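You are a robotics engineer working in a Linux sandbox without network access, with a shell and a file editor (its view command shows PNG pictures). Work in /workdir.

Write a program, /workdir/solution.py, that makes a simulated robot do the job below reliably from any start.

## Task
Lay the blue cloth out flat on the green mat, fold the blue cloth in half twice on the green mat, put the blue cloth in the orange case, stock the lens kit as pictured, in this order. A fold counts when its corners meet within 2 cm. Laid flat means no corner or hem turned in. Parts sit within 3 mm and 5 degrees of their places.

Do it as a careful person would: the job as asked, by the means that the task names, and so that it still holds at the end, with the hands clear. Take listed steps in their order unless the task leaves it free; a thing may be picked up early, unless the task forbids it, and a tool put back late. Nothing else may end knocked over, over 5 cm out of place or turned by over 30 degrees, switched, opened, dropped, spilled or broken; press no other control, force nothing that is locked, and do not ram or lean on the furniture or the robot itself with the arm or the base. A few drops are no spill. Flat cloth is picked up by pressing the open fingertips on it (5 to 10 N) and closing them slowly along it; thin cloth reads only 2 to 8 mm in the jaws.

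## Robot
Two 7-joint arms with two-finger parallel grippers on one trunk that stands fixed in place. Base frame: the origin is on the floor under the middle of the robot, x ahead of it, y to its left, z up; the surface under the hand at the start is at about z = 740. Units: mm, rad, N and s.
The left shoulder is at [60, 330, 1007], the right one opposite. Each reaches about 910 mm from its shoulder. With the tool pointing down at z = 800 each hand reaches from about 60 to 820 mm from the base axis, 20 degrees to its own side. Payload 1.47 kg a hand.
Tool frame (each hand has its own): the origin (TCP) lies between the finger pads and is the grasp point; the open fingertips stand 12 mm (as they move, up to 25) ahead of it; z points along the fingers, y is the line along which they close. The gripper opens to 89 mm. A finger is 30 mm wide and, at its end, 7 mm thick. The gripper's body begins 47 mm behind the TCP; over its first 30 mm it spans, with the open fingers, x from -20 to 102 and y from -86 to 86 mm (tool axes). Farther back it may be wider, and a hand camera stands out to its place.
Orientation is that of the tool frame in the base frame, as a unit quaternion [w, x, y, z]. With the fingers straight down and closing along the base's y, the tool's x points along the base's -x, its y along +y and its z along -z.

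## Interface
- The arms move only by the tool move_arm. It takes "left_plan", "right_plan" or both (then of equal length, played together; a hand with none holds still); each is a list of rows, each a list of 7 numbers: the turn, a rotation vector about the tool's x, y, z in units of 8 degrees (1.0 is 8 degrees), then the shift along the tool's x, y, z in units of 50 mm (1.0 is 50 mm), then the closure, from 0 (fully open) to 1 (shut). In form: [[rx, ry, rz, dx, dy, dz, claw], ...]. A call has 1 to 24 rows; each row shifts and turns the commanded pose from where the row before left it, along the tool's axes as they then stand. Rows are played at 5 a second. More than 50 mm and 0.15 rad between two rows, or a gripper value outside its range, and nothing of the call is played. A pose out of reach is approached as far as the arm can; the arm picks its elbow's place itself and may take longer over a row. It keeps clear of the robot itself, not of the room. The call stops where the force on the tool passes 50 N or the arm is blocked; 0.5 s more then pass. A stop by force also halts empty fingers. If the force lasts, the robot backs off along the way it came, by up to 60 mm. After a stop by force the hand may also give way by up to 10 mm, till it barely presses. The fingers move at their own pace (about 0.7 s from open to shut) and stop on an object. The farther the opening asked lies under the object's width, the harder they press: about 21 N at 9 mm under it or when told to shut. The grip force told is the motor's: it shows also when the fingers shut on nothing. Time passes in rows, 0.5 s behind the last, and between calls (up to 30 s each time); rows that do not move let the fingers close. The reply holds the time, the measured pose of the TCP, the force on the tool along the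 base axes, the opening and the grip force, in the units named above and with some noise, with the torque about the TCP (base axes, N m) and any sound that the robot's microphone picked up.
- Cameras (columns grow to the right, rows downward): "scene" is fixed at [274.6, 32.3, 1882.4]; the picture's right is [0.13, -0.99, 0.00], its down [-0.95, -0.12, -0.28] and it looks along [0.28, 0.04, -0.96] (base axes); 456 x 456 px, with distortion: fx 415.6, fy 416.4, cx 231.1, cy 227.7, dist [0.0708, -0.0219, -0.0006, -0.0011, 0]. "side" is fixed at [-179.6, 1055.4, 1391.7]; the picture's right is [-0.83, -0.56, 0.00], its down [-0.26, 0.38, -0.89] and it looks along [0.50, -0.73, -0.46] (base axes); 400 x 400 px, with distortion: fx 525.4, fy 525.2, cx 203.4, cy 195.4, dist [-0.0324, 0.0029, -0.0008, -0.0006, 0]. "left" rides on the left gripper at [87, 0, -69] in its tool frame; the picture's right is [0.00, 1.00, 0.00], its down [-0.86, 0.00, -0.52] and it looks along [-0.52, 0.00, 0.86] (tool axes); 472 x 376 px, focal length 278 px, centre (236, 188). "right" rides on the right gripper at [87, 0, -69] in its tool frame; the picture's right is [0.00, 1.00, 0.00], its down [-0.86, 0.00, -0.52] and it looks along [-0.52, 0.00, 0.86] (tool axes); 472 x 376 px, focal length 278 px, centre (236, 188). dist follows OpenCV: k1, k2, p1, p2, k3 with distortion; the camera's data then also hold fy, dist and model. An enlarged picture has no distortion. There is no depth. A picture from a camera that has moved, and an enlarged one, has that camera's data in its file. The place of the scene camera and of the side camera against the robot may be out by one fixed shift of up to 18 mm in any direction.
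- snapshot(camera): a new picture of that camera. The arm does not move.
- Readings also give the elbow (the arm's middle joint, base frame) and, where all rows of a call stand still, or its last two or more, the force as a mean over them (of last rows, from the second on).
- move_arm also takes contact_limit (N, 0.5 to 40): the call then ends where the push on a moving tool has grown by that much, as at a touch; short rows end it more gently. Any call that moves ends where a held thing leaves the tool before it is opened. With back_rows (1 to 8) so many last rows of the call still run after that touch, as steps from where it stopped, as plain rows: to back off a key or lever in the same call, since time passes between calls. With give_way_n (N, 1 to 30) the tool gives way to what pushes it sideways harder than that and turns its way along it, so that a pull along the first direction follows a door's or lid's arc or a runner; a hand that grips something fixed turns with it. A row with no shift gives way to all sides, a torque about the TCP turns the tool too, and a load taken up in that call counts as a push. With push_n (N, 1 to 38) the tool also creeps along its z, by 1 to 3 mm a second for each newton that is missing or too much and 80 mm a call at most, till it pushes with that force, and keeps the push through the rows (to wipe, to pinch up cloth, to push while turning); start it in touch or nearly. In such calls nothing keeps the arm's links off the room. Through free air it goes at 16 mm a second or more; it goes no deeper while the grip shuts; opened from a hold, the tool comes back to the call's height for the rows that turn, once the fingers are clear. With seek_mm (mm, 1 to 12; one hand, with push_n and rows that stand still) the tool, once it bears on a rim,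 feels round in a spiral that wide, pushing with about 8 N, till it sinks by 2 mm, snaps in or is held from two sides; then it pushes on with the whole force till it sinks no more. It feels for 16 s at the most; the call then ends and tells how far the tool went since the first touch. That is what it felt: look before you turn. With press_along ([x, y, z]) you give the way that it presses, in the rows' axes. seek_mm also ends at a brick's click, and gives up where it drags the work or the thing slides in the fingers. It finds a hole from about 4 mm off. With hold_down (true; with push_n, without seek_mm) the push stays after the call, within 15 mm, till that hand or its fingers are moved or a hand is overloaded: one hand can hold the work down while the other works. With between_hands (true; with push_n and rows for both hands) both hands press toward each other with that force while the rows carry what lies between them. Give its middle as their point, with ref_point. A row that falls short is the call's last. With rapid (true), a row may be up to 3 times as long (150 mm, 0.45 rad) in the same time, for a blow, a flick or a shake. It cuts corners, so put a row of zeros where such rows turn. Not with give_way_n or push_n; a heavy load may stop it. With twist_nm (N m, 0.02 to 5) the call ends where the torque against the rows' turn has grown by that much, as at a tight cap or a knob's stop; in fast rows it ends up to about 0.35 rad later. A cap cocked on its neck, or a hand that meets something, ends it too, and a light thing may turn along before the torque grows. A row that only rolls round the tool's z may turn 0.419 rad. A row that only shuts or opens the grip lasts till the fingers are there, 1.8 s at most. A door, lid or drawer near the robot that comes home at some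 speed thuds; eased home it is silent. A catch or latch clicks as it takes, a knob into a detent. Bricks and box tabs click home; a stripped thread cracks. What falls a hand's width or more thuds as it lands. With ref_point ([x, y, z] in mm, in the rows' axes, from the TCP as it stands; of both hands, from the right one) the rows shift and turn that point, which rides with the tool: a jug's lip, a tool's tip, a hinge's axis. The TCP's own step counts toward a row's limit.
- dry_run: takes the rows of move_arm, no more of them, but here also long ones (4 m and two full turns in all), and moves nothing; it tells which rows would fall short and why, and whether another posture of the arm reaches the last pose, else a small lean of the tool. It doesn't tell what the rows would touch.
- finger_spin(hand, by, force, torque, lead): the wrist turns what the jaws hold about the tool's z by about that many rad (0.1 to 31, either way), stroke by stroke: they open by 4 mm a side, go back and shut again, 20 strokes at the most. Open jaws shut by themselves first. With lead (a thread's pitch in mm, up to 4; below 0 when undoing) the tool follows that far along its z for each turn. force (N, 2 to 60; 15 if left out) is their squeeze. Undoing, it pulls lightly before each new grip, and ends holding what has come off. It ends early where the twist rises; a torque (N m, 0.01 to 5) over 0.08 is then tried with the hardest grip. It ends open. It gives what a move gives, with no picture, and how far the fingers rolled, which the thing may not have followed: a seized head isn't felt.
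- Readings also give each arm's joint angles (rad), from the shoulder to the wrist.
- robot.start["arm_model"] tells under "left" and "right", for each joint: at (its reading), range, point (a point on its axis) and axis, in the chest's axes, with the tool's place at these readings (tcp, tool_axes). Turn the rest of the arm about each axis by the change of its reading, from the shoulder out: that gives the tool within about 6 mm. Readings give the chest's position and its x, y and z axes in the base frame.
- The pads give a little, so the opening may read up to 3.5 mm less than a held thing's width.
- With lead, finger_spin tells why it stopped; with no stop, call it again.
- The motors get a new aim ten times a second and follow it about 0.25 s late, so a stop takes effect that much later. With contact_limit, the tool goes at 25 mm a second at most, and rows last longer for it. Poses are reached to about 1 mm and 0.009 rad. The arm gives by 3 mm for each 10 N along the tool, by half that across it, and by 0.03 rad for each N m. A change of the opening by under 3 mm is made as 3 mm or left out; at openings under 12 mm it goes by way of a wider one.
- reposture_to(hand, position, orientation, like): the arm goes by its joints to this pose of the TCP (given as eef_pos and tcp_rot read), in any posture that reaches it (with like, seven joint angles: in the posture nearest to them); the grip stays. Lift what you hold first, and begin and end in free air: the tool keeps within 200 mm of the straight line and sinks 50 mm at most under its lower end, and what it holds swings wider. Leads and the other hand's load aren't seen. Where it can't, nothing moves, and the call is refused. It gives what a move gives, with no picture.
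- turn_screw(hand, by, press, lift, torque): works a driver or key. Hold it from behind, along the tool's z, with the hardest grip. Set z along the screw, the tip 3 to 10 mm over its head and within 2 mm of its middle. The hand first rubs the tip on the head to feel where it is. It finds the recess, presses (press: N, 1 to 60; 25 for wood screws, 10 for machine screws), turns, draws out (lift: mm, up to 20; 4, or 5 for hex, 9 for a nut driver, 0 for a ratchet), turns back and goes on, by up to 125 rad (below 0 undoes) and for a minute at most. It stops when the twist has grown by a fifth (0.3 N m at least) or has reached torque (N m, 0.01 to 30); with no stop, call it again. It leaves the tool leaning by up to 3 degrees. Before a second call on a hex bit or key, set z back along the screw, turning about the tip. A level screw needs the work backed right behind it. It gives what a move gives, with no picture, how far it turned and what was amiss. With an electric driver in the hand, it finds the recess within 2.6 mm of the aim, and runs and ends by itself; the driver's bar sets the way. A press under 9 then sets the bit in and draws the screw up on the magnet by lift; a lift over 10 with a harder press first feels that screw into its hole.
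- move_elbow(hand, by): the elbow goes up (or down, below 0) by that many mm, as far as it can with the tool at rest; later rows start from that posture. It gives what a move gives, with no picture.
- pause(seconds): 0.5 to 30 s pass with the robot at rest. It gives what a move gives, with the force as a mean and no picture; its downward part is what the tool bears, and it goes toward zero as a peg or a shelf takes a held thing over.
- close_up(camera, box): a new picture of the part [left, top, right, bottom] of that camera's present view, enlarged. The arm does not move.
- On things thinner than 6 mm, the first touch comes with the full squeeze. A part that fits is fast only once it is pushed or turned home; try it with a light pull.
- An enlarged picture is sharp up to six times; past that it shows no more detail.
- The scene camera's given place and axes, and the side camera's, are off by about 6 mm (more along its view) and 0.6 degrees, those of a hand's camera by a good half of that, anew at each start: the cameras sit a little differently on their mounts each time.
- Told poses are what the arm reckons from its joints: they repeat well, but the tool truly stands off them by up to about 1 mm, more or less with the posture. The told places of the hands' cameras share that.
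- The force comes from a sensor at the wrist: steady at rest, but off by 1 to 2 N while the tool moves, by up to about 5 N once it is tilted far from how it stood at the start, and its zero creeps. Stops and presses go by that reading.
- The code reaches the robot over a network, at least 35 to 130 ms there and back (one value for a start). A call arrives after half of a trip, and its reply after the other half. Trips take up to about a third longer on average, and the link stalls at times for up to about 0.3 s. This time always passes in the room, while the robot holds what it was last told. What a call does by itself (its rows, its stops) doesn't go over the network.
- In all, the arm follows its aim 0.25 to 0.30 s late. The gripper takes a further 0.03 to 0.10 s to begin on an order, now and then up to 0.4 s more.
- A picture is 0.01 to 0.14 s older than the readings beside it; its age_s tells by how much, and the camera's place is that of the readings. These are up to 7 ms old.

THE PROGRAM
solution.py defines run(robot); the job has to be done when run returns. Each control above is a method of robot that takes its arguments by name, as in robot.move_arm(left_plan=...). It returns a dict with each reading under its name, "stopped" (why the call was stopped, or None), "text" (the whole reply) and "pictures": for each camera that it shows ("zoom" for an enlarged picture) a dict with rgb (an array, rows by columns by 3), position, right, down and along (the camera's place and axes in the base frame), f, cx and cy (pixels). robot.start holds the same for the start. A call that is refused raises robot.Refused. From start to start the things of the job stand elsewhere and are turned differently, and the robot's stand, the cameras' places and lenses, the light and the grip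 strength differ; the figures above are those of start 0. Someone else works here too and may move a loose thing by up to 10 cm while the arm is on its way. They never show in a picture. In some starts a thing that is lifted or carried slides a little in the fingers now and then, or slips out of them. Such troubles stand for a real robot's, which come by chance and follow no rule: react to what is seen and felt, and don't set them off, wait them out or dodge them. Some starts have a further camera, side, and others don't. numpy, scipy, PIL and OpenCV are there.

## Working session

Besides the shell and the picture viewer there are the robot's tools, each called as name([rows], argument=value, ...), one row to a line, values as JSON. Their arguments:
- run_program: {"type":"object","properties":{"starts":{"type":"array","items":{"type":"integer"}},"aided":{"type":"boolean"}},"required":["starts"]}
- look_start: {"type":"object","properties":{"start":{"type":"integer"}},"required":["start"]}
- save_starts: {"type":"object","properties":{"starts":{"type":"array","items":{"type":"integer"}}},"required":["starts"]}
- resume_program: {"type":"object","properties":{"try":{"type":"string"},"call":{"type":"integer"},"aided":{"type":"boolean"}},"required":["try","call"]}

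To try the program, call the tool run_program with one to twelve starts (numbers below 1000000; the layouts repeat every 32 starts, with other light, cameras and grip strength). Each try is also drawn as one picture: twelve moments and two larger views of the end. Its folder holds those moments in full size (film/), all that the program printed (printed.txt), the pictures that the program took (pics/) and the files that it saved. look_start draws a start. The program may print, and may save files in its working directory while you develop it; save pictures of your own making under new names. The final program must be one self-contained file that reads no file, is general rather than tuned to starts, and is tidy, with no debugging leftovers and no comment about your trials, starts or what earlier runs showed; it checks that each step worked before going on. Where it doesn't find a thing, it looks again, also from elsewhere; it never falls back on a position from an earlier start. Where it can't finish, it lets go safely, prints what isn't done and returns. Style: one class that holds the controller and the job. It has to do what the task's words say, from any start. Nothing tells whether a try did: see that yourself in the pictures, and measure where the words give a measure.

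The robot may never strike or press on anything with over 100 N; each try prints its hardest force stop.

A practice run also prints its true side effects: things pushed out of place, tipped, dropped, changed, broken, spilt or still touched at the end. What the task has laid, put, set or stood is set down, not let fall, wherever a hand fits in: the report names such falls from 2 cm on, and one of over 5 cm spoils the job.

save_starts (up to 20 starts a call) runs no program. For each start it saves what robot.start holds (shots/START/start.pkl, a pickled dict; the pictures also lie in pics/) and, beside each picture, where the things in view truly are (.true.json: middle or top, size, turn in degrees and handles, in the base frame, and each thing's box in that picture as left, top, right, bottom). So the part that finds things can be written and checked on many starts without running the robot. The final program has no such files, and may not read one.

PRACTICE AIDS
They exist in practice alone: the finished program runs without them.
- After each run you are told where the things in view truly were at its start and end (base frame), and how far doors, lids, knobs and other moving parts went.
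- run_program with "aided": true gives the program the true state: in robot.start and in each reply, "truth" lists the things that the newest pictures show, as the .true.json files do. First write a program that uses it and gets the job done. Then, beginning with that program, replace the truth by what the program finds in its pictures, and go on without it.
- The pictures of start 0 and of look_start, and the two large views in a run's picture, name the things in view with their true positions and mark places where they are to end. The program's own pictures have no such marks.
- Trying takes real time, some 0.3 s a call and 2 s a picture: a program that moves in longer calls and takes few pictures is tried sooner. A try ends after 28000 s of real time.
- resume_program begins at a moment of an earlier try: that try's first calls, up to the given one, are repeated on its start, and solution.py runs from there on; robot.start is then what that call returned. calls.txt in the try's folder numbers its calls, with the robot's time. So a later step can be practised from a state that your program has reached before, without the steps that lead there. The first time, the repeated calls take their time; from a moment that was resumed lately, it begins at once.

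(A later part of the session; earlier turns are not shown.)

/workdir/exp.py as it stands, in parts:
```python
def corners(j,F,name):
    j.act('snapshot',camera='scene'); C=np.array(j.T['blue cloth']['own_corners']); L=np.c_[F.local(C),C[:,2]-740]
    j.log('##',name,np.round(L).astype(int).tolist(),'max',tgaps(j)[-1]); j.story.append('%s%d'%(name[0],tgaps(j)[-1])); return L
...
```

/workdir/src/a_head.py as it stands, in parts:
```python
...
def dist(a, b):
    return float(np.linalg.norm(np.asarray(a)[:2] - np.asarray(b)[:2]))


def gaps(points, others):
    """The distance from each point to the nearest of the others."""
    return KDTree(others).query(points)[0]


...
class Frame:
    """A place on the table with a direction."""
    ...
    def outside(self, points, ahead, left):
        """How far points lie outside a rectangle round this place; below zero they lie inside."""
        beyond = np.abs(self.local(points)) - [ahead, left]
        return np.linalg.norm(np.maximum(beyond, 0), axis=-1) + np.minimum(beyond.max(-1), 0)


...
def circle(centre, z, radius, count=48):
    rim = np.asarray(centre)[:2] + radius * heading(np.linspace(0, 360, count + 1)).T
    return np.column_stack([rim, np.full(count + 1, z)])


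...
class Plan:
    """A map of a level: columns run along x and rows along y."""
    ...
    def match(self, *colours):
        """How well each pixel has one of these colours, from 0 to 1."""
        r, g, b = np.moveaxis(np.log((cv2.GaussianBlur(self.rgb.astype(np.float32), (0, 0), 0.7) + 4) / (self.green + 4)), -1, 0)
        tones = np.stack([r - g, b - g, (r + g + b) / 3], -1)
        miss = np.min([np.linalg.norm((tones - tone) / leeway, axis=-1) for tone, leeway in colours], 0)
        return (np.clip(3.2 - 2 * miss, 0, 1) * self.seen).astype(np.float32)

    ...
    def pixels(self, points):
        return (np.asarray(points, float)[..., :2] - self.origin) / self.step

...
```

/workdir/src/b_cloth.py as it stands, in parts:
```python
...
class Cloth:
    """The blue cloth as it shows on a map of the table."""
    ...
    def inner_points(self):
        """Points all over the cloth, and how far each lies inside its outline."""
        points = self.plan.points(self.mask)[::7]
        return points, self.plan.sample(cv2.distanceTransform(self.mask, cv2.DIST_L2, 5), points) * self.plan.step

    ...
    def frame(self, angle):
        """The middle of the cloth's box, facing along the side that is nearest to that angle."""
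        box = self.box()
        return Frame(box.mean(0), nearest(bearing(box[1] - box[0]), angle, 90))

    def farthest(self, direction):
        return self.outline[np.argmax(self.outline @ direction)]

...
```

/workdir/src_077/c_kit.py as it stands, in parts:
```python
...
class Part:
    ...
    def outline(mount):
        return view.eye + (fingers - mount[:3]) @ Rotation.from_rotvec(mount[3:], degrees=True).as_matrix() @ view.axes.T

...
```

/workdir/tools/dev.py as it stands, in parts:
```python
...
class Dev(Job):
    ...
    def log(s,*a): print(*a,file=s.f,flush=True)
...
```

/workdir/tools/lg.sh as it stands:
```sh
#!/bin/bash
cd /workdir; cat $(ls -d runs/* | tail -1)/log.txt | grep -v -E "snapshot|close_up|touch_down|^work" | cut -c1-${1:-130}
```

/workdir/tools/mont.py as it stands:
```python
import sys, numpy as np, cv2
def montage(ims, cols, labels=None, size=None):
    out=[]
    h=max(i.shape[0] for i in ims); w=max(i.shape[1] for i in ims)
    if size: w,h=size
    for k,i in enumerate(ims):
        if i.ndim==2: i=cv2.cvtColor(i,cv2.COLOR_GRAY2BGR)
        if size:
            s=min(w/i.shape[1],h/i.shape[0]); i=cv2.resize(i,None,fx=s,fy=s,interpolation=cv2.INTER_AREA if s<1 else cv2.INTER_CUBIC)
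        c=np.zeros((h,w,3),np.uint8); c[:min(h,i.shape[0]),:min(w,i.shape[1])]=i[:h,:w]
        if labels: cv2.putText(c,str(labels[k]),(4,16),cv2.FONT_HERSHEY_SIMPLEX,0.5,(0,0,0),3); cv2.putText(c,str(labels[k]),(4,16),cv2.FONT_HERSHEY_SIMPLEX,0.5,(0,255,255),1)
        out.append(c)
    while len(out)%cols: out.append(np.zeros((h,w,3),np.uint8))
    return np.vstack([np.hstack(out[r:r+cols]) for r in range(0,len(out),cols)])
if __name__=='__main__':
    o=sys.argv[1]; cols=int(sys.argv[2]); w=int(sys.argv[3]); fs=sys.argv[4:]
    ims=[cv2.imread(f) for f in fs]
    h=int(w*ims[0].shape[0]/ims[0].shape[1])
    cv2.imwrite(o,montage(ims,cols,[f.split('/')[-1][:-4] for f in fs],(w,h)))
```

View /workdir/view/a.png

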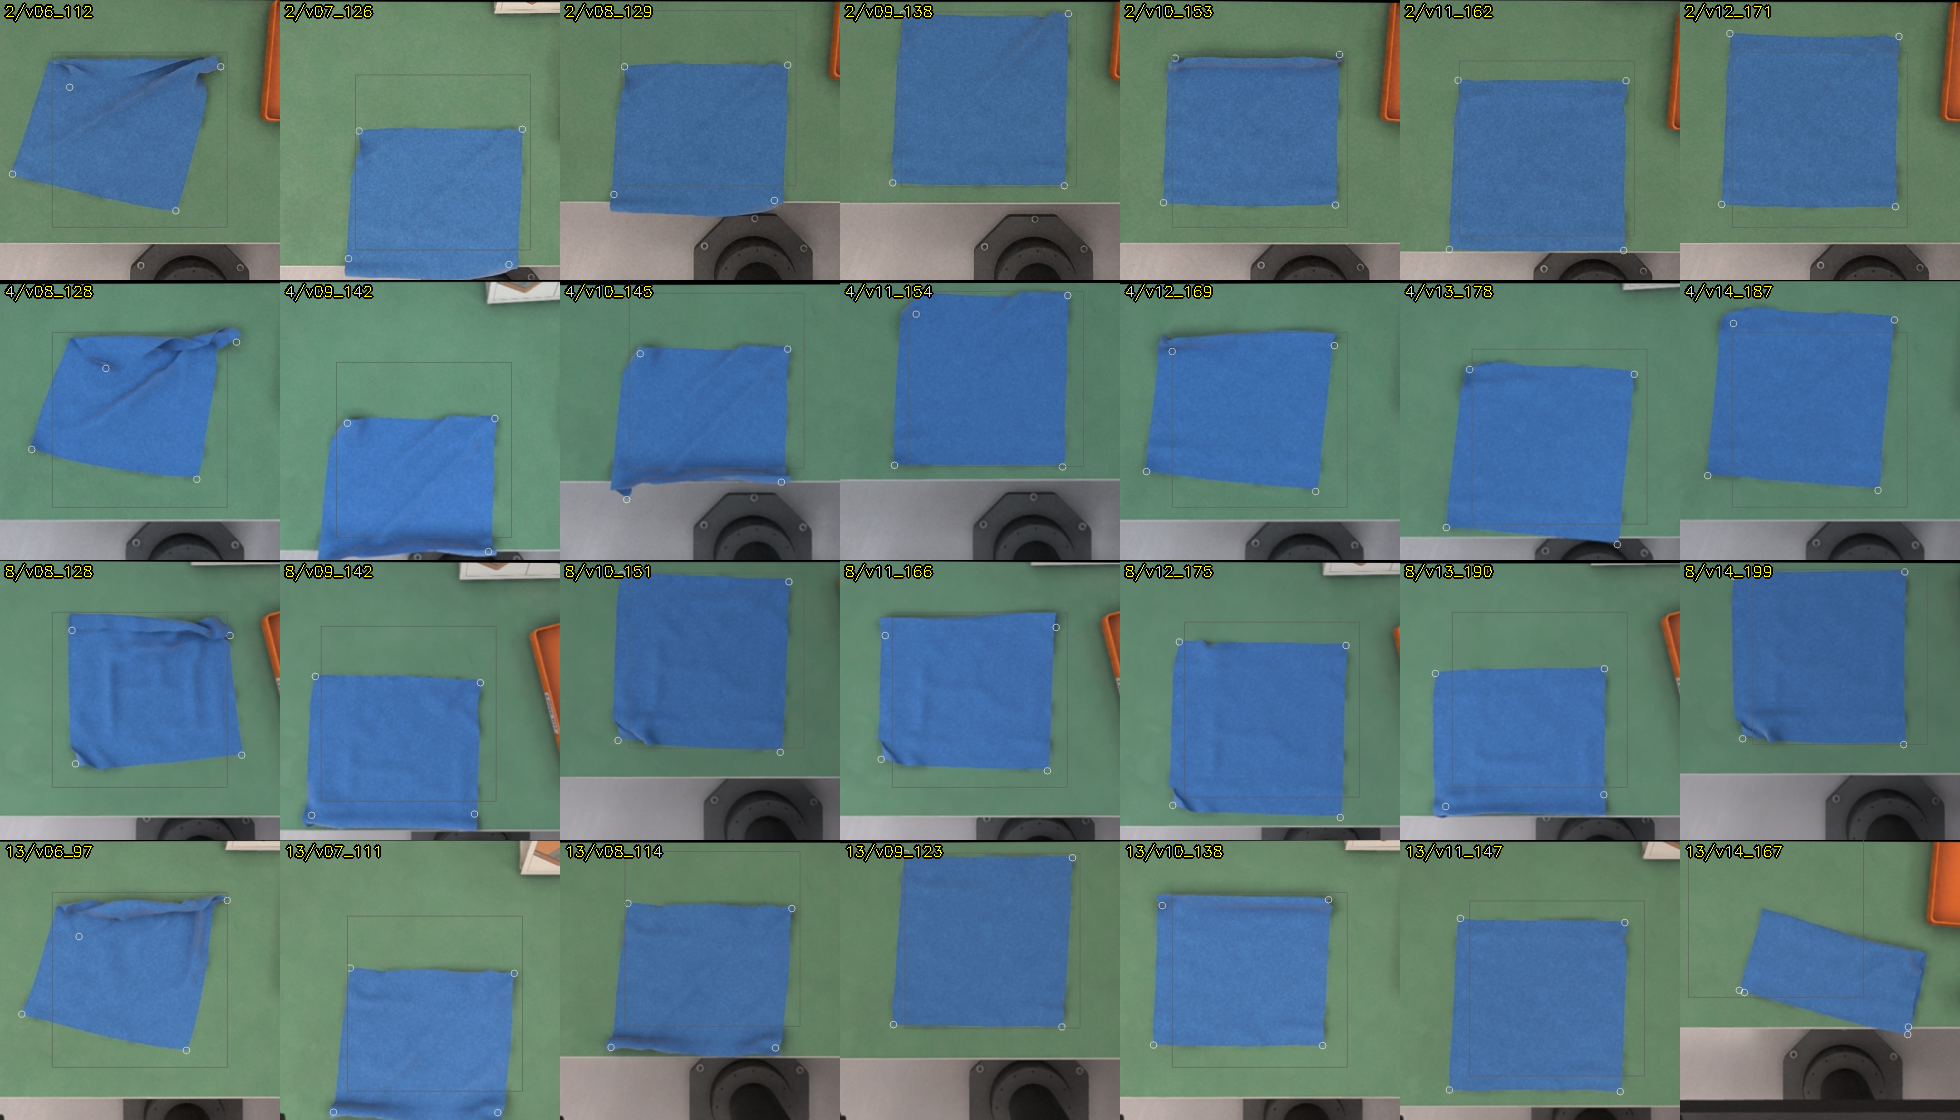

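```bash
cd /workdir; python3 - <<'P'
import sys,glob,re; sys.path.insert(0,'tools')
from mont import *
ims=[];L=[]
for s in ('5','7','9','11','12'):
    fs=[f for f in sorted(glob.glob('runs/085_start%s/v*unfurl*.jpg'%s))]
    fs=[f for f in fs if cv2.imread(f).shape[0]>550][:7]
    for f in fs:
        im=cv2.imread(f); h,w=im.shape[:2]; ims.append(im[h//2-230:h//2+270,w//2-250:w//2+250]); L.append(f[14:].replace('_unfurl.jpg',''))
    for k in range(7-len(fs)): ims.append(np.zeros((9,9,3),np.uint8)); L.append('')
cv2.imwrite('view/a.png',montage(ims,7,L,(280,280)))
P
for s in 5 7 9 11 12; do cat runs/085_start$s/printed.txt | cut -c1-400; done
```

```text
e e m m m 26 D d1 l350/2 A s340/2/2 a41 A s239/2/2 a56 A s260/2/2 a36 A s257/2/2 54 D d1 l340/2 A s342/2/5 44 D d0 l239/2 24 D d4 l343/2 A s344/2/2 a35 A s242/8/2 a60 TimeoutError() 1408s
e e m m m m 24 D d4 l228/2 28 D d0 l276/2 A s291/3/2 a21 A s228/5/2 a24 A s231/3/2 a33 ! 40 D d3 l262/2 32 D d3 l253/4 31 D d3 l246/4 34 D d3 l255/3 TimeoutError() 1251s
e e m m 24 D d2 ! 28 D d2 l287/3 A s310/3/2 a40 A s234/2/2 a29 A s309/2/2 a20 A s248/2/2 25 D d3 l377/3 A s355/3/3 a36 A s241/2/3 a27 A s235/3/3 a22 A s330/2/3 35 D d0 l283/2 A s299/2/2 a39 A s239/2/2 a51 TimeoutError() 1929s
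e e m m m 23 D d2 l297/3 A s304/3/2 a30 A s231/3/2 a33 A s239/3/3 a28 A s227/4/3 34 D d1 l291/2 A s320/2/2 a33 A s251/2/2 a33 A s302/2/2 a36 A s250/3/2 41 D d0 l248/2 TimeoutError() 1548s
e e m m 24 D d0 ! 26 D d2 l316/2 A s349/2/11 40 D d1 l216/2 26 D d2 l329/2 A s329/2/4 e 46 D d1 l232/2 27 D d3 l335/3 A s324/3/2 a36 A s233/2/2 a27 A s203/2/2 a58 A s276/2/2 TimeoutError() 1403s
```

View /workdir/view/a.png

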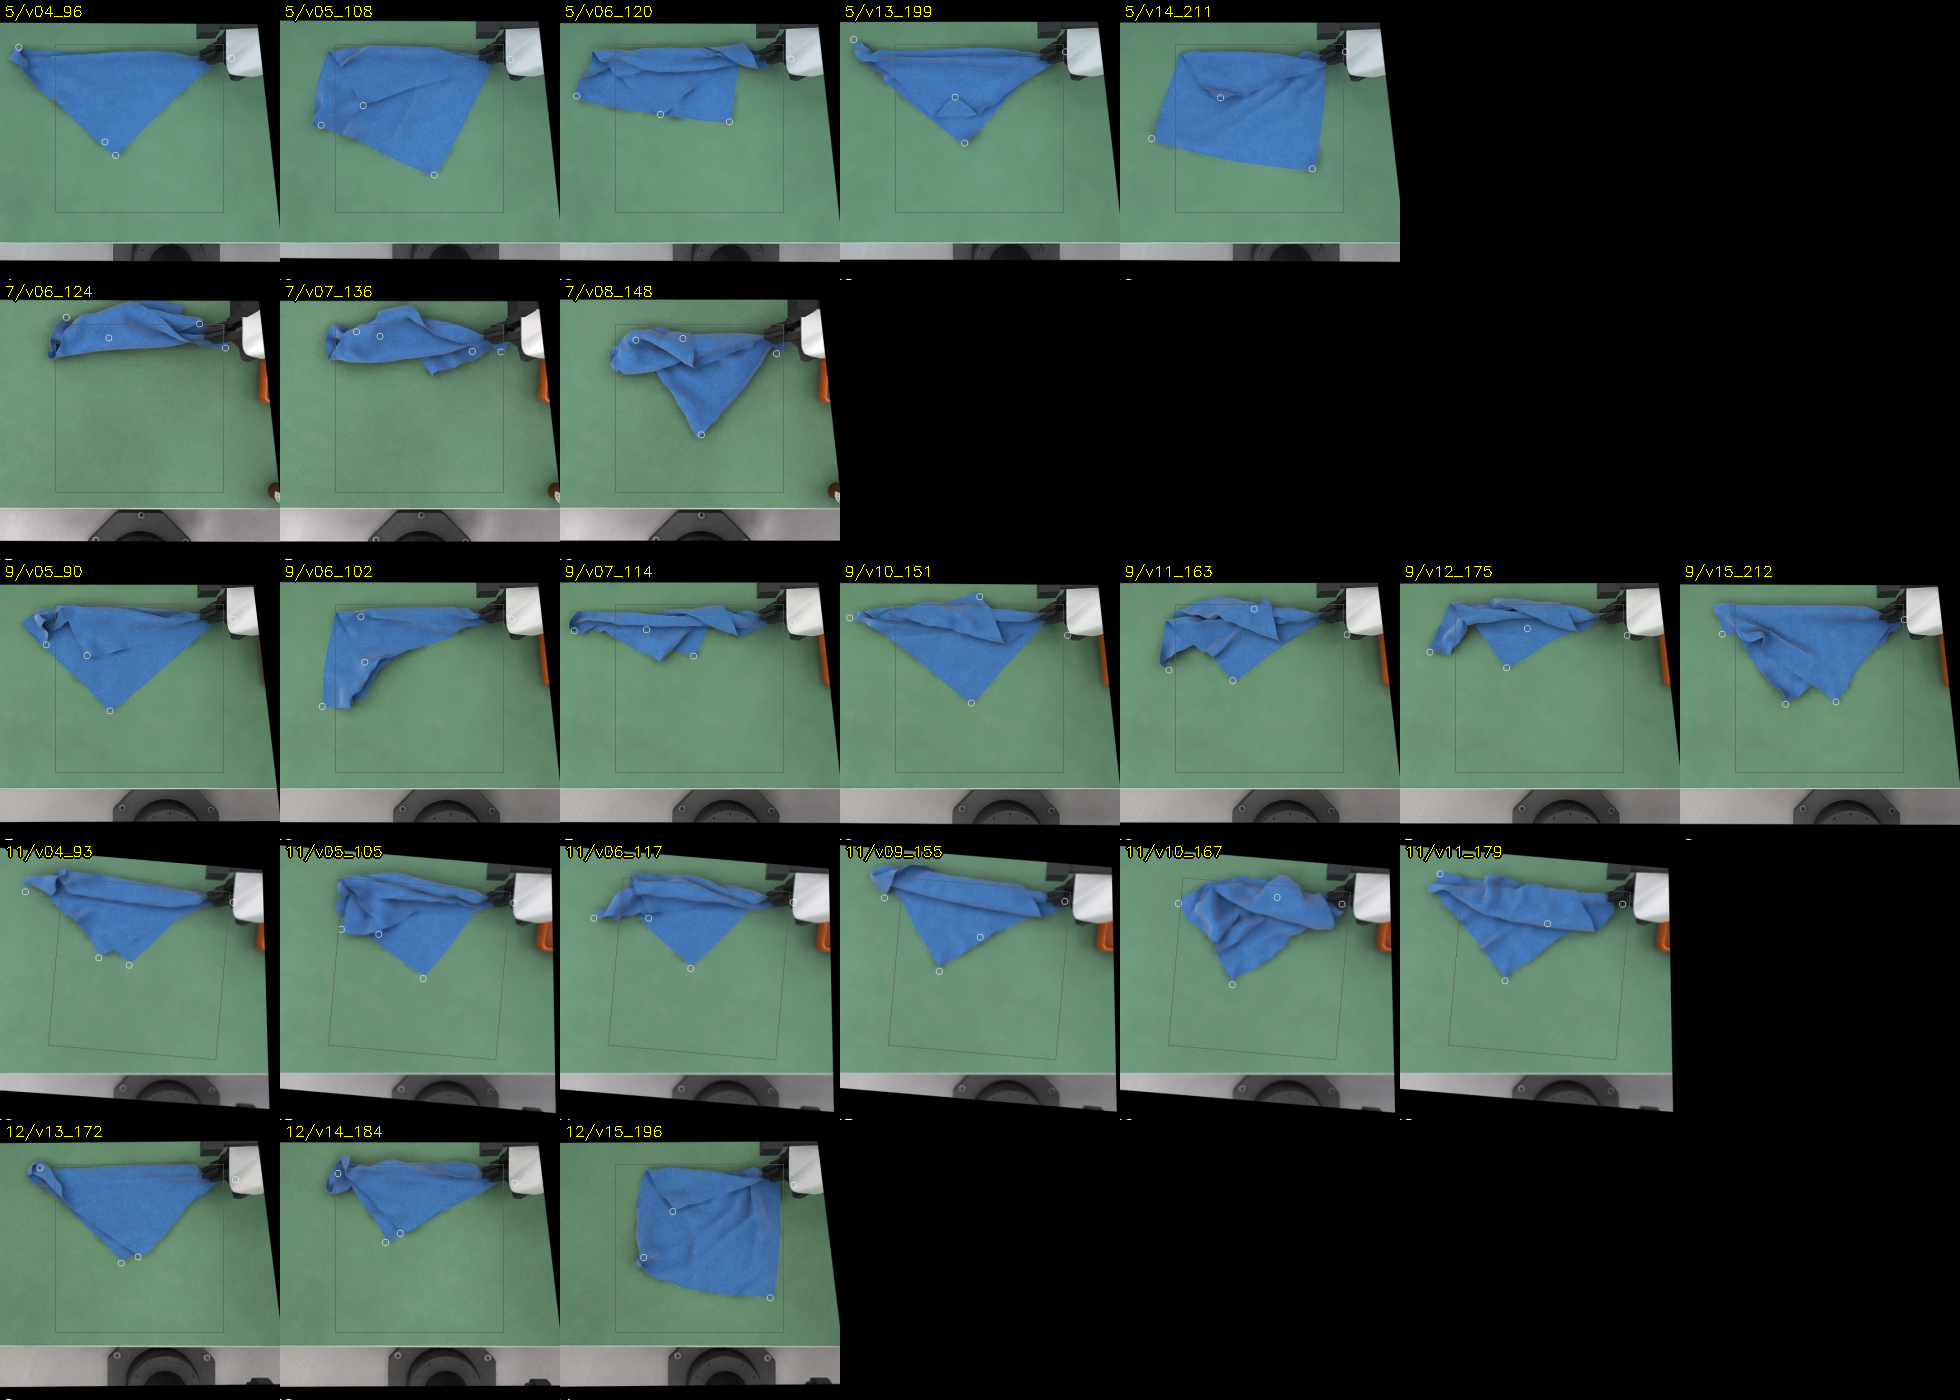

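```bash
cd /workdir; for d in runs/083_*; do echo -n "${d:9}: "; cat $d/printed.txt | cut -c1-330; done; sed -n '/def unfurl/,/def lay_anew/p' runs/083_start0/solution.py | tail -22; python3 - <<'P'
import sys,glob,re; sys.path.insert(0,'tools')
from mont import *
ims=[];L=[]
for s in ('1','16','2','4','5','7','8'):
    fs=[f for f in sorted(glob.glob('runs/083_start%s/v*unfurl*.jpg'%s))]
    fs=[f for f in fs if cv2.imread(f).shape[0]>550][:8]
    for f in fs:
        im=cv2.imread(f); h,w=im.shape[:2]; ims.append(im[h//2-220:h//2+180,w//2-250:w//2+250]); L.append(f[14:].replace('_unfurl.jpg',''))
    for k in range(8-len(fs)): ims.append(np.zeros((9,9,3),np.uint8)); L.append('')
cv2.imwrite('view/a.png',montage(ims,8,L,(245,196)))
P
```

```text
start0: e e 19 D d2 l274/2 A s296/2/2 a67 70 T 81 g 98 F [12] G [[13]] C [[18]] t339 670s
start1: e e m 23 D d2 l352/1 A s345/1/2 a41 A s226/2/2 a57 A s270/2/2 a42 A s284/2/2 31 D d1 l325/2 A s320/2/2 a41 A s264/2/2 a62 67 T 84 g 98 A s261/2/2 86 g 97 g 100 F [6] G e [[10]] C TimeoutError() 1574s
start16: e e m m 19 D d3 l287/3 A s294/3/2 a41 ! 47 D d0 l308/2 A s343/2/2 a43 A s264/2/2 a65 A s241/2/2 a63 66 T 88 g 97 A s273/2/10 87 g 96 T 84 g 98 A s278/2/2 82 g TimeoutError() 1283s
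start2: e e m m m 26 D d1 l373/2 A s359/2/3 a37 A s219/2/3 a55 A s305/2/3 a32 A s261/2/3 31 D d0 l242/3 28 D d1 l161/3 [32] D d2 l237/2 28 D d0 l297/2 A s311/2/2 a37 ! 41 D d0 ! 41 D d1 ! [40] D d2 l236/3 28 D d3 l309/2 A s345/2/2 a34 A s262/2/2 a68 A s255/2/2 a64 Trouble('the cloth did not get folded and into the case') 2171s
start31: e e m 30 D d1 l241/2 36 D d0 l255/2 31 D d2 l275/2 A s301/2/2 a38 A s234/2/2 a66 72 T 84 g 98 A s260/2/2 89 g 98 g 97 T e 88 g 100 F [4] G ! Trouble('the cloth did not get folded and into the case') 1203s
start4: e e m m m 22 D d1 ! 24 D d2 l367/2 A s357/2/2 a38 A s215/2/2 a25 A s291/2/2 a24 A s331/2/2 24 D d7 l365/3 A s338/3/3 a28 A s240/3/3 a31 A s265/3/3 a37 A s269/2/3 38 D d0 l237/2 28 D d2 l160/3 19 D d3 l349/2 A s335/2/3 a36 A s257/3/3 a25 A s299/3/3 a25 A s324/2/3 TimeoutError() 2619s
start5: e e m m m 26 D d1 ! 26 D d2 l381/2 A s373/2/2 a44 A s240/2/2 a56 A s328/2/2 a27 A s287/4/2 30 D d6 l335/2 A s359/2/3 a37 A s265/2/3 a32 A s297/2/3 a35 A s295/3/3 39 D d0 l308/2 A s326/2/2 a36 A s263/2/2 a38 A s225/2/2 a45 ! TimeoutError() 1960s
start7: e e m m m m 24 D d3 l347/2 A s343/2/2 a40 A s235/3/2 a27 A s327/2/2 a26 A s309/2/2 34 D d2 l346/2 A s332/2/3 a34 A s261/3/3 a31 A s239/3/3 a29 A s300/2/3 40 D d1 l232/3 32 D d1 l181/3 TimeoutError() 1629s
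start8: e e m m m 20 D d2 l270/2 A s305/2/2 a51 ! 54 D d1 l364/2 A s373/2/2 a39 A s236/3/2 a27 ! 31 D d4 l348/2 A s366/3/3 a28 A s265/3/3 a22 A s336/3/3 a25 A s241/3/3 28 D d2 l223/2 32 D d1 l239/2 TimeoutError() 1850s
        held = tip_of(self.pose("left"))[:2]
        cloth = self.see_cloth(self.look_from("right", work.at(-90, -110), 360, work.at(-50, -10)), work.at(-40, 0), 250)
        tip = max(cloth.outline, key=lambda point: dist(point, held))
        self.note("length", dist(tip, held), self.width("left"))
        if dist(tip, held) < 265:
            self.cloth_place = (tip + held) / 2
            return
        self.pinch_near("right", cloth, tip, 29, work.angle + 66, 25)
        for regrips_left in (3, 2, 1, 0):
            self.lay_away()
            if not regrips_left or self.width("right") > self.TWO_LAYERS:
                return
            self.set_jaws(left=self.PINCH_SPAN + 15)
            cloth = self.see_cloth(self.look_down("left", work.at(-20, 40), 520, work.angle), work.centre, 300)
            self.note("area", cloth.area / 900)
            if cloth.is_spread() or cloth.offers_hem(work.angle, NEAR):
                return
            held = tip_of(self.pose("right"))
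            lowest = min(cloth.outline, key=lambda point: work.local(point) @ [1, 0.15] + 3 * max(240 - dist(point, held), 0))
            self.pinch_near("left", cloth, cloth.along_outline(lowest, -50)[0], 38, work.angle + 90)

    def lay_anew(self, cloth):
```

View /workdir/view/a.png

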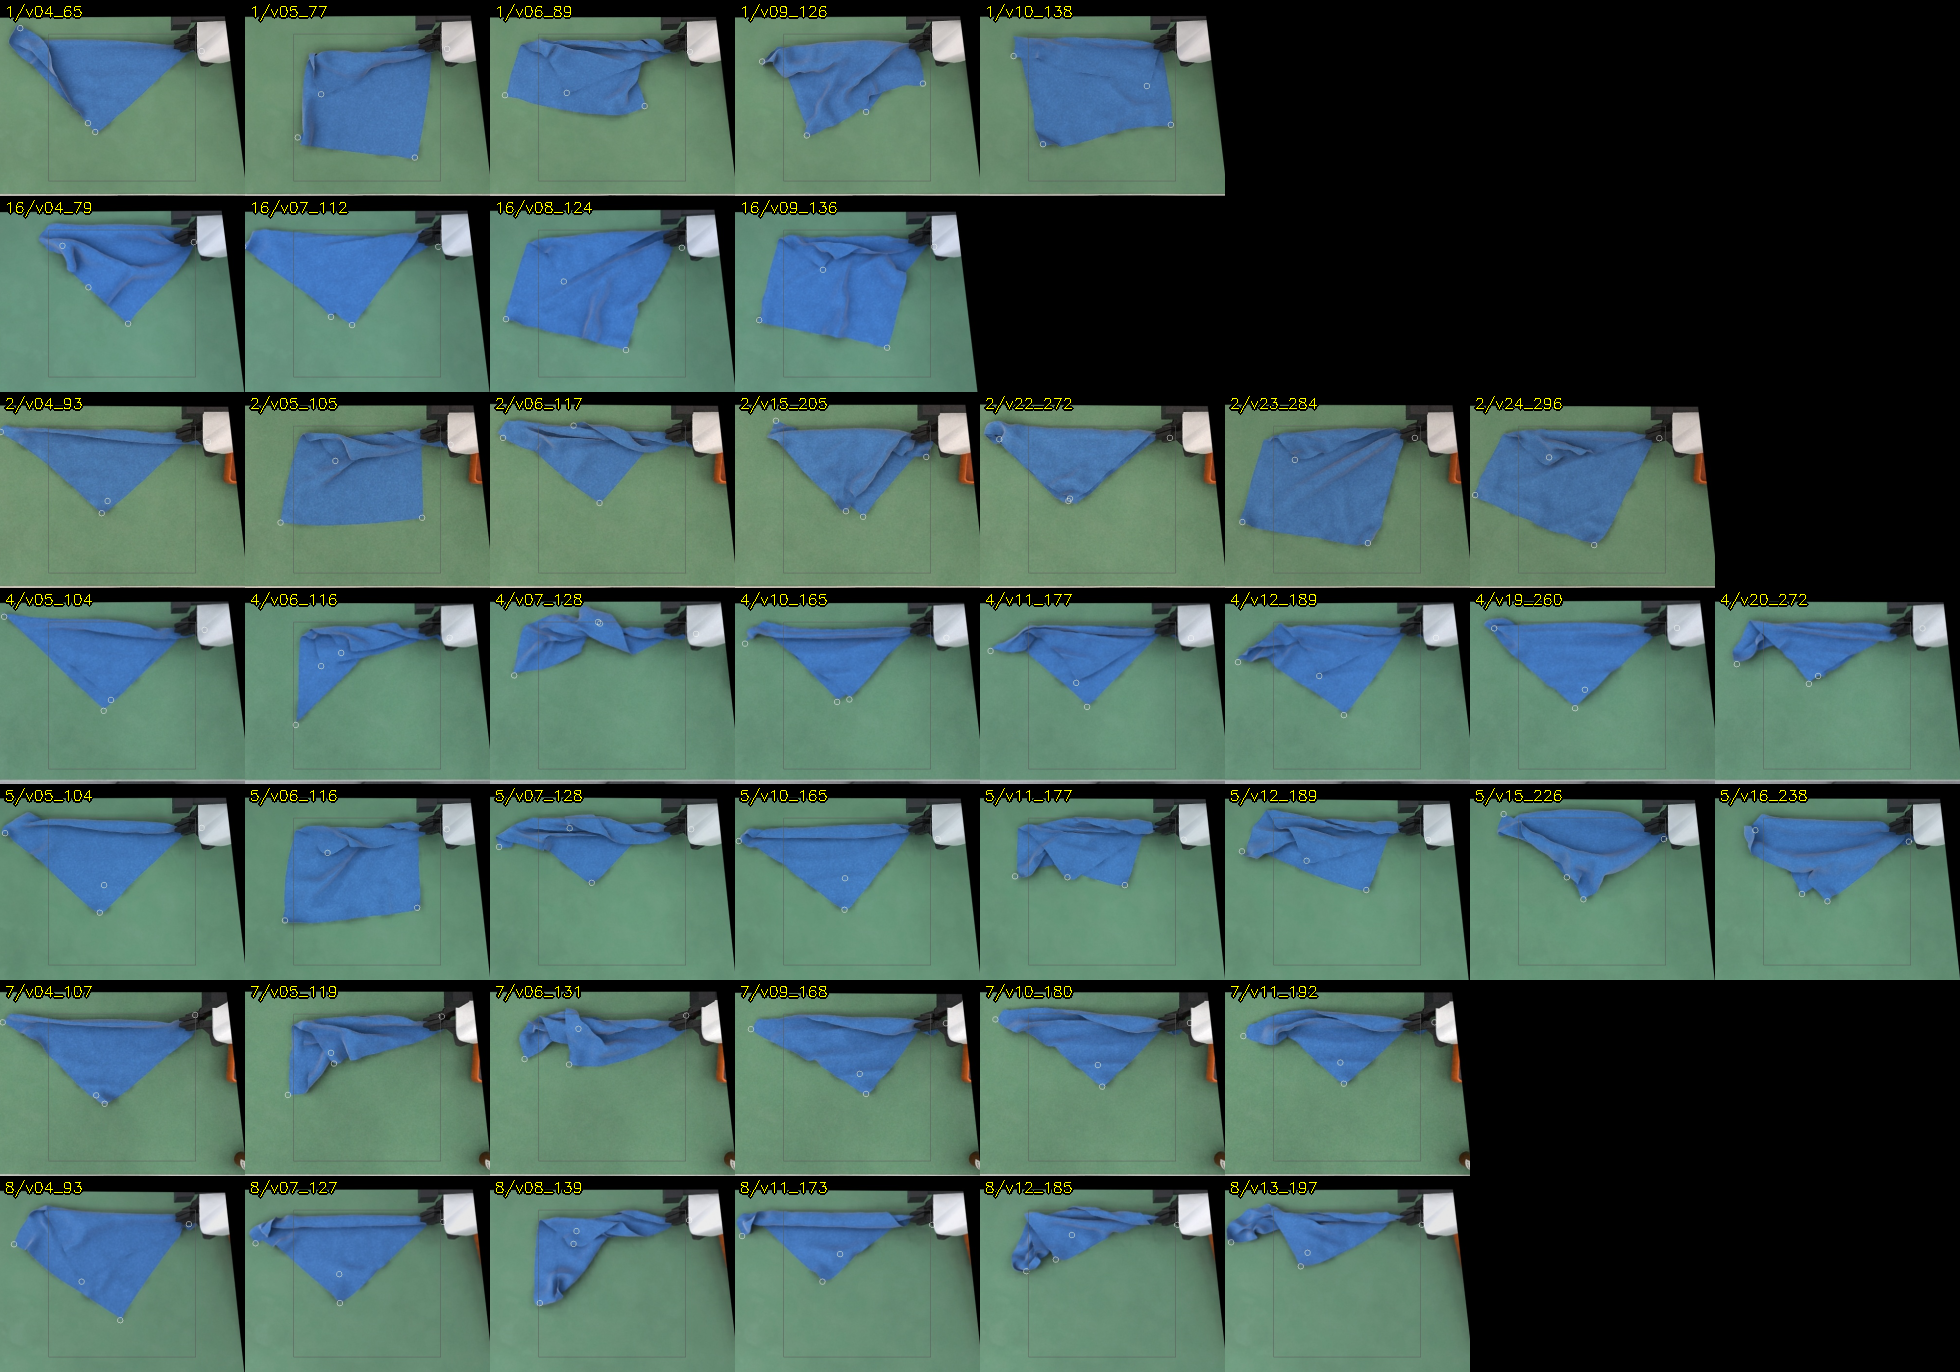

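```bash
cd /workdir; cat > tools/maps.py <<'P'
import sys,glob,re,json,ast,pickle
sys.path.insert(0,'/workdir/tools'); from mont import *
exec(open('/workdir/src/a_head.py').read()); exec(open('/workdir/src/b_cloth.py').read())
def load(f):
    "a saved map as a Plan centred on (0,0), with the drawn marks painted out"
    im=cv2.imread(f); im=np.ascontiguousarray(im[::-1,::-1].transpose(1,0,2))
    b,g,r=[im[...,i].astype(float) for i in range(3)]
    blue=((b-g)/(b+g+1)>.07).astype(np.uint8); near=cv2.dilate(blue,np.ones((15,15)))>0
    marks=((r-cv2.medianBlur(im[...,2],9))>28)&near
    im=cv2.inpaint(im,cv2.dilate(marks.astype(np.uint8),np.ones((3,3))),3,cv2.INPAINT_TELEA)
    h,w=im.shape[:2]
    return Plan(im[...,::-1].copy(),im.sum(2)>0,np.array([-w/2,-h/2]),1.0,np.full(3,128.))
def up(im): return np.ascontiguousarray(im.transpose(1,0,2)[::-1,::-1])
P
cat > tools/t_regrip.py <<'P'
exec(open('/workdir/tools/maps.py').read())
ims=[];L=[]
fs=[f for s in ('085_start5','085_start7','085_start9','085_start11','085_start12','085_start2','085_start4','083_start4','083_start5','083_start8','083_start7') for f in sorted(glob.glob('runs/%s/v*unfurl*.jpg'%s)) if cv2.imread(f).shape[0]>550]
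for f in fs[:48]:
    P=load(f); cl=Cloth(P); held=np.array([125.,-122])
    points,depths=cl.inner_points()
    m=cv2.morphologyEx(cl.creases.astype(np.uint8),cv2.MORPH_OPEN,np.ones((2,2)))
    clear=gaps(points,P.points(m)) 
    away=np.linalg.norm(points-held,axis=1)
    old=points@[1,.15]+3*np.maximum(215-away,0)-4*np.minimum(depths,55)
    new=points@[1,.15]+np.maximum(220-away,0)+6*np.maximum(180-away,0)-3*np.minimum(depths,55)-4*np.minimum(depths,30)-5*np.minimum(clear,36)
    im=P.rgb[...,::-1].copy(); im[m>0]=(0,255,255)
    for c,col in ((old,(0,0,255)),(new,(255,255,255))): cv2.circle(im,tuple(int(v) for v in P.pixels(points[np.argmin(c)])),32,col,2)
    im=up(im); h,w=im.shape[:2]; ims.append(im[h//2-220:h//2+180,w//2-250:w//2+250]); L.append(f[7:].replace('_unfurl.jpg','').replace('start',''))
cv2.imwrite('view/a.png',montage(ims,8,L,(245,196)))
P
python3 tools/t_regrip.py
```

```text
(no output)
```

View /workdir/view/a.png

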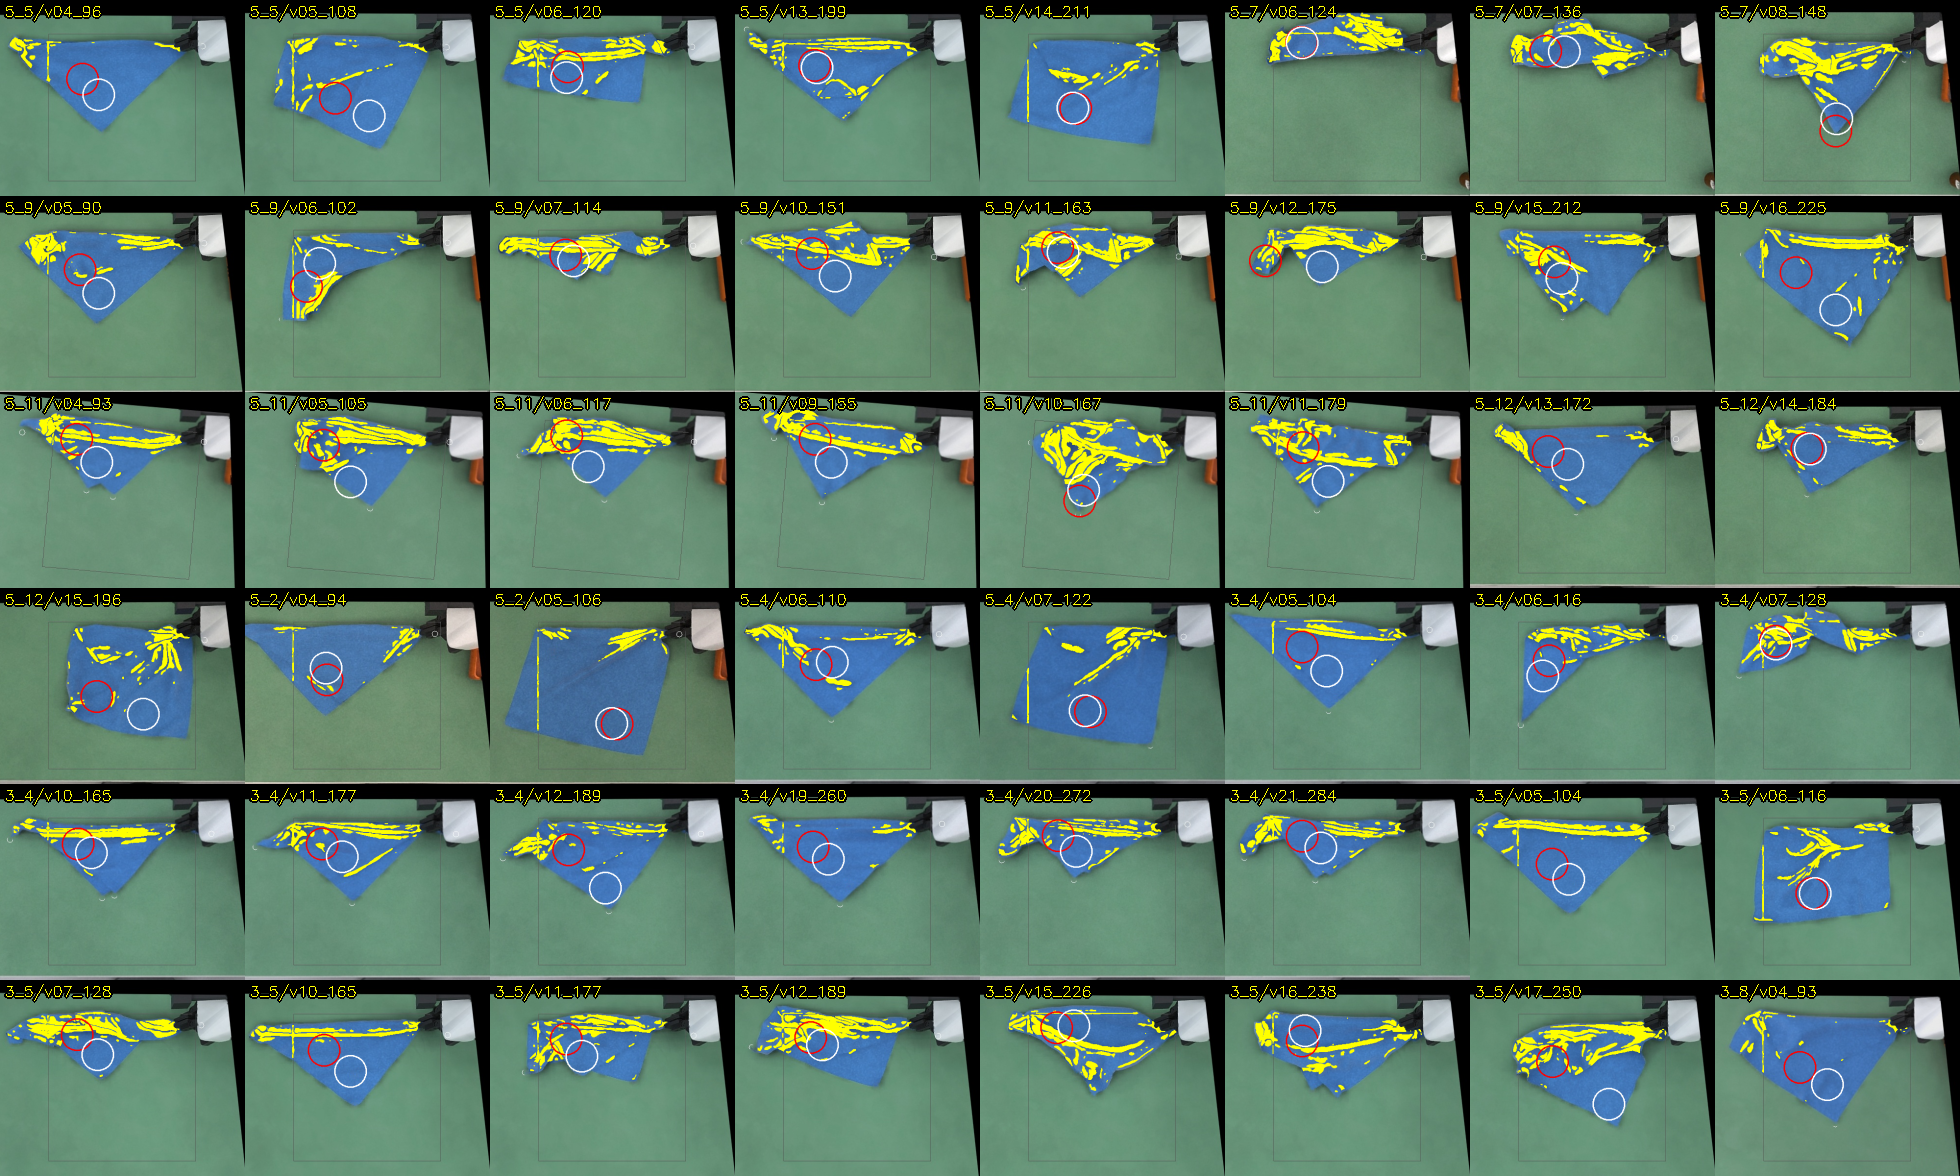

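```bash
cd /workdir; cat > tools/t_flat.py <<'P'
exec(open('/workdir/tools/maps.py').read())
np.set_printoptions(precision=0,suppress=True,linewidth=200)
ims=[];L=[]
for d in sorted(glob.glob('runs/08[35]_*'))+sorted(glob.glob('runs/077_*')):
    lines=open(d+'/log.txt').read().split('\n')
    for i,l in enumerate(lines):
        m=re.match(r'## LOOK open (\S+) gaps (\[.*?\]) sides (\[.*?\]) gap (\d+) area (\S+) (\[.*\]) top (\S+)',l)
        if m and float(m[1])>=.95:
            n=int(lines[i-1].split()[0]); f=glob.glob(d+'/v*_%d_look*'%n)
            if not f: continue
            P=load(f[0]); cl=Cloth(P); F=cl.frame(0); H=148
            p=least_squares(lambda p:Frame(p[:2],p[2]).outside(cl.outline[::6],H,H),[*F.centre,F.angle],loss='cauchy',f_scale=2).x; F=Frame(p[:2],p[2])
            ideal=F.corners(H,H); tips=np.array([cl.farthest(c-F.centre) for c in ideal]); r=np.linalg.norm(ideal-tips,axis=1)
            o=F.outside(cl.outline,H,H)
            print(d[5:].replace('start',''),n,m[1],m[2],'top',m[7],m[6],'| res',r,'in %.0f out %.0f med %.1f'%(-o.min(),o.max(),np.median(o)),'diag',np.round([dist(tips[0],tips[2]),dist(tips[1],tips[3])]))
            im=P.rgb[...,::-1].copy(); cv2.polylines(im,[np.round(P.pixels(ideal)).astype(np.int32)],True,(0,255,255),1); c=np.round(P.pixels(F.centre)).astype(int)
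            im=np.pad(im,((99,99),(99,99),(0,0)))[c[1]+99-175:c[1]+99+175,c[0]+99-175:c[0]+99+175]; ims.append(up(im)); L.append(d[6:].replace('start','')+':%d'%n)
cv2.imwrite('view/a.png',montage(ims[:32],8,L,(245,245)))
P
python3 tools/t_flat.py
```

```text
083_0 80 0.98 [282, 288, 290, 293, 405, 409] top 10.0 [0] | res [ 3.  3.  8. 12.] in 9 out 2 med -1.8 diag [409. 406.]
083_1 167 0.98 [277, 292, 293, 295, 406, 412] top 14.0 [] | res [ 8.  5.  2. 12.] in 16 out 1 med -1.5 diag [409. 403.]
083_1 191 0.97 [286, 288, 289, 291, 405, 410] top 11.0 [0] | res [ 4.  6. 10.  3.] in 7 out 0 med -1.2 diag [405. 410.]
083_1 200 1.00 [287, 288, 290, 292, 408, 409] top 10.0 [0] | res [5. 5. 6. 4.] in 9 out 0 med -1.5 diag [408. 409.]
083_16 168 0.97 [280, 290, 291, 292, 396, 419] top 13.0 [] | res [ 9.  1. 13.  3.] in 12 out 4 med -1.5 diag [399. 417.]
083_16 192 0.96 [264, 282, 295, 296, 383, 419] top 22.0 [] | res [ 4.  4. 28.  1.] in 23 out 4 med -0.4 diag [391. 418.]
083_16 215 0.98 [285, 288, 291, 291, 401, 415] top 7.0 [] | res [11.  2.  5.  4.] in 8 out 3 med -1.1 diag [403. 415.]
083_31 140 0.98 [283, 290, 295, 297, 406, 417] top 10.0 [] | res [ 5.  2. 16.  6.] in 15 out 1 med -1.6 diag [402. 411.]
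083_31 164 0.98 [280, 291, 292, 294, 407, 410] top 9.0 [0] | res [ 5.  6. 13.  6.] in 10 out 1 med -1.5 diag [404. 407.]
083_31 173 0.97 [285, 290, 293, 294, 410, 411] top 15.0 [] | res [ 5.  7. 11.  6.] in 21 out 1 med -1.6 diag [406. 406.]
083_31 197 1.00 [288, 289, 293, 296, 410, 414] top 7.0 [0] | res [7. 5. 8. 6.] in 7 out 1 med -1.7 diag [405. 408.]
085_13 123 0.97 [286, 289, 290, 293, 400, 419] top 10.0 [] | res [10.  1. 14.  2.] in 12 out 2 med -2.3 diag [396. 417.]
085_13 147 0.98 [282, 290, 293, 294, 404, 415] top 10.0 [0] | res [ 8.  4. 12.  3.] in 8 out 1 med -2.0 diag [400. 412.]
085_2 138 0.98 [283, 289, 294, 295, 403, 417] top 11.0 [] | res [ 5.  1. 18.  3.] in 14 out 1 med -1.7 diag [397. 415.]
085_2 162 0.98 [288, 290, 291, 299, 407, 418] top 8.0 [0] | res [ 4.  1. 12.  4.] in 11 out 2 med -1.4 diag [404. 414.]
085_2 171 0.99 [290, 292, 293, 298, 410, 418] top 10.0 [0] | res [6. 3. 8. 3.] in 8 out 1 med -1.9 diag [407. 413.]
085_4 154 0.95 [261, 261, 288, 294, 362, 415] top 18.0 [] | res [ 7.  2. 33.  3.] in 23 out 3 med -0.7 diag [380. 417.]
085_4 178 0.98 [274, 282, 293, 294, 392, 415] top 19.0 [] | res [ 5.  2. 23.  2.] in 17 out 3 med -0.5 diag [397. 415.]
085_4 187 0.98 [264, 276, 293, 293, 378, 416] top 13.0 [] | res [ 5.  2. 23.  2.] in 16 out 2 med -0.5 diag [394. 415.]
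085_8 151 0.98 [278, 284, 287, 292, 399, 407] top 15.0 [] | res [ 6.  3.  9. 19.] in 14 out 0 med -1.3 diag [404. 397.]
085_8 175 0.98 [280, 286, 287, 295, 404, 408] top 12.0 [] | res [ 4.  0. 12. 16.] in 11 out 2 med -0.8 diag [404. 402.]
085_8 199 0.98 [276, 279, 294, 296, 398, 410] top 17.0 [] | res [ 4.  1.  8. 24.] in 17 out 2 med -1.0 diag [407. 396.]
077_1 255 0.96 [260, 263, 282, 285, 363, 405] top 16.0 [] | res [ 8. 38.  2. 12.] in 27 out 2 med -3.2 diag [410. 373.]
077_1 279 0.95 [263, 276, 281, 283, 372, 407] top 14.0 [] | res [ 4. 22.  6. 26.] in 17 out 1 med -2.5 diag [409. 378.]
077_1 288 0.97 [275, 276, 285, 290, 384, 411] top 12.0 [] | res [ 4. 26.  4. 13.] in 15 out 0 med -2.5 diag [411. 388.]
077_1 311 0.97 [277, 281, 285, 286, 386, 412] top 12.0 [] | res [ 6. 23.  3. 12.] in 14 out 0 med -2.5 diag [410. 389.]
077_1 335 0.98 [276, 276, 277, 291, 384, 407] top 12.0 [] | res [ 2. 18.  7. 18.] in 13 out 0 med -1.5 diag [410. 389.]
077_10 177 0.98 [288, 289, 293, 295, 409, 414] top 13.0 [0] | res [2. 8. 3. 8.] in 6 out 1 med -1.2 diag [414. 404.]
077_16 170 1.00 [278, 281, 291, 293, 395, 412] top 12.0 [] | res [ 4.  6.  1. 20.] in 15 out 2 med 0.1 diag [414. 392.]
077_16 194 0.99 [281, 283, 289, 290, 396, 412] top 11.0 [] | res [ 4.  6.  4. 21.] in 14 out 3 med -0.0 diag [411. 394.]
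077_16 241 0.98 [282, 282, 285, 288, 392, 412] top 11.0 [] | res [ 3. 10.  4. 18.] in 13 out 3 med 0.1 diag [412. 390.]
077_24 132 1.00 [287, 291, 294, 294, 409, 415] top 8.0 [0] | res [9. 5. 5. 6.] in 7 out 2 med -1.3 diag [406. 408.]
077_27 119 1.00 [288, 292, 293, 293, 408, 417] top 12.0 [0] | res [5. 5. 4. 6.] in 5 out 1 med -1.1 diag [409. 408.]
077_3 133 0.99 [289, 291, 292, 294, 410, 414] top 11.0 [0] | res [ 5.  8.  4. 11.] in 9 out 1 med -1.5 diag [409. 401.]
077_31 106 0.98 [267, 277, 291, 292, 381, 413] top 30.0 [] | res [ 5. 26.  9.  6.] in 16 out 0 med -1.9 diag [405. 393.]
077_31 130 0.97 [258, 262, 290, 295, 368, 410] top 24.0 [] | res [ 4. 32. 12.  3.] in 23 out 1 med -1.6 diag [402. 389.]
077_31 139 0.95 [262, 266, 291, 294, 373, 410] top 26.0 [] | res [ 4. 24. 10.  3.] in 25 out 1 med -1.3 diag [404. 394.]
077_31 162 0.99 [268, 274, 290, 294, 380, 413] top 27.0 [] | res [ 7. 19.  7.  5.] in 13 out 0 med -2.0 diag [405. 396.]
077_31 195 0.95 [265, 277, 289, 293, 387, 406] top 22.0 [] | res [ 2. 21. 13.  5.] in 22 out 1 med -1.8 diag [404. 397.]
077_31 218 1.00 [275, 279, 289, 292, 389, 412] top 22.0 [] | res [ 8. 18.  6.  6.] in 10 out 0 med -1.4 diag [407. 399.]
077_31 242 0.97 [281, 288, 290, 295, 407, 408] top 16.0 [] | res [ 4. 10. 12.  3.] in 18 out 1 med -0.9 diag [403. 405.]
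077_31 251 0.95 [282, 291, 291, 294, 409, 409] top 15.0 [] | res [ 4.  8. 11.  5.] in 21 out 1 med -2.1 diag [405. 406.]
077_31 274 0.99 [288, 291, 291, 294, 410, 412] top 14.0 [0] | res [5. 7. 7. 6.] in 17 out 1 med -1.6 diag [407. 406.]
077_31 283 0.99 [288, 291, 291, 294, 410, 412] top 14.0 [0] | res [5. 6. 6. 6.] in 17 out 1 med -1.5 diag [409. 407.]
077_5 151 0.99 [286, 288, 292, 293, 408, 410] top 11.0 [0] | res [8. 5. 6. 8.] in 7 out 1 med -1.4 diag [407. 405.]
```

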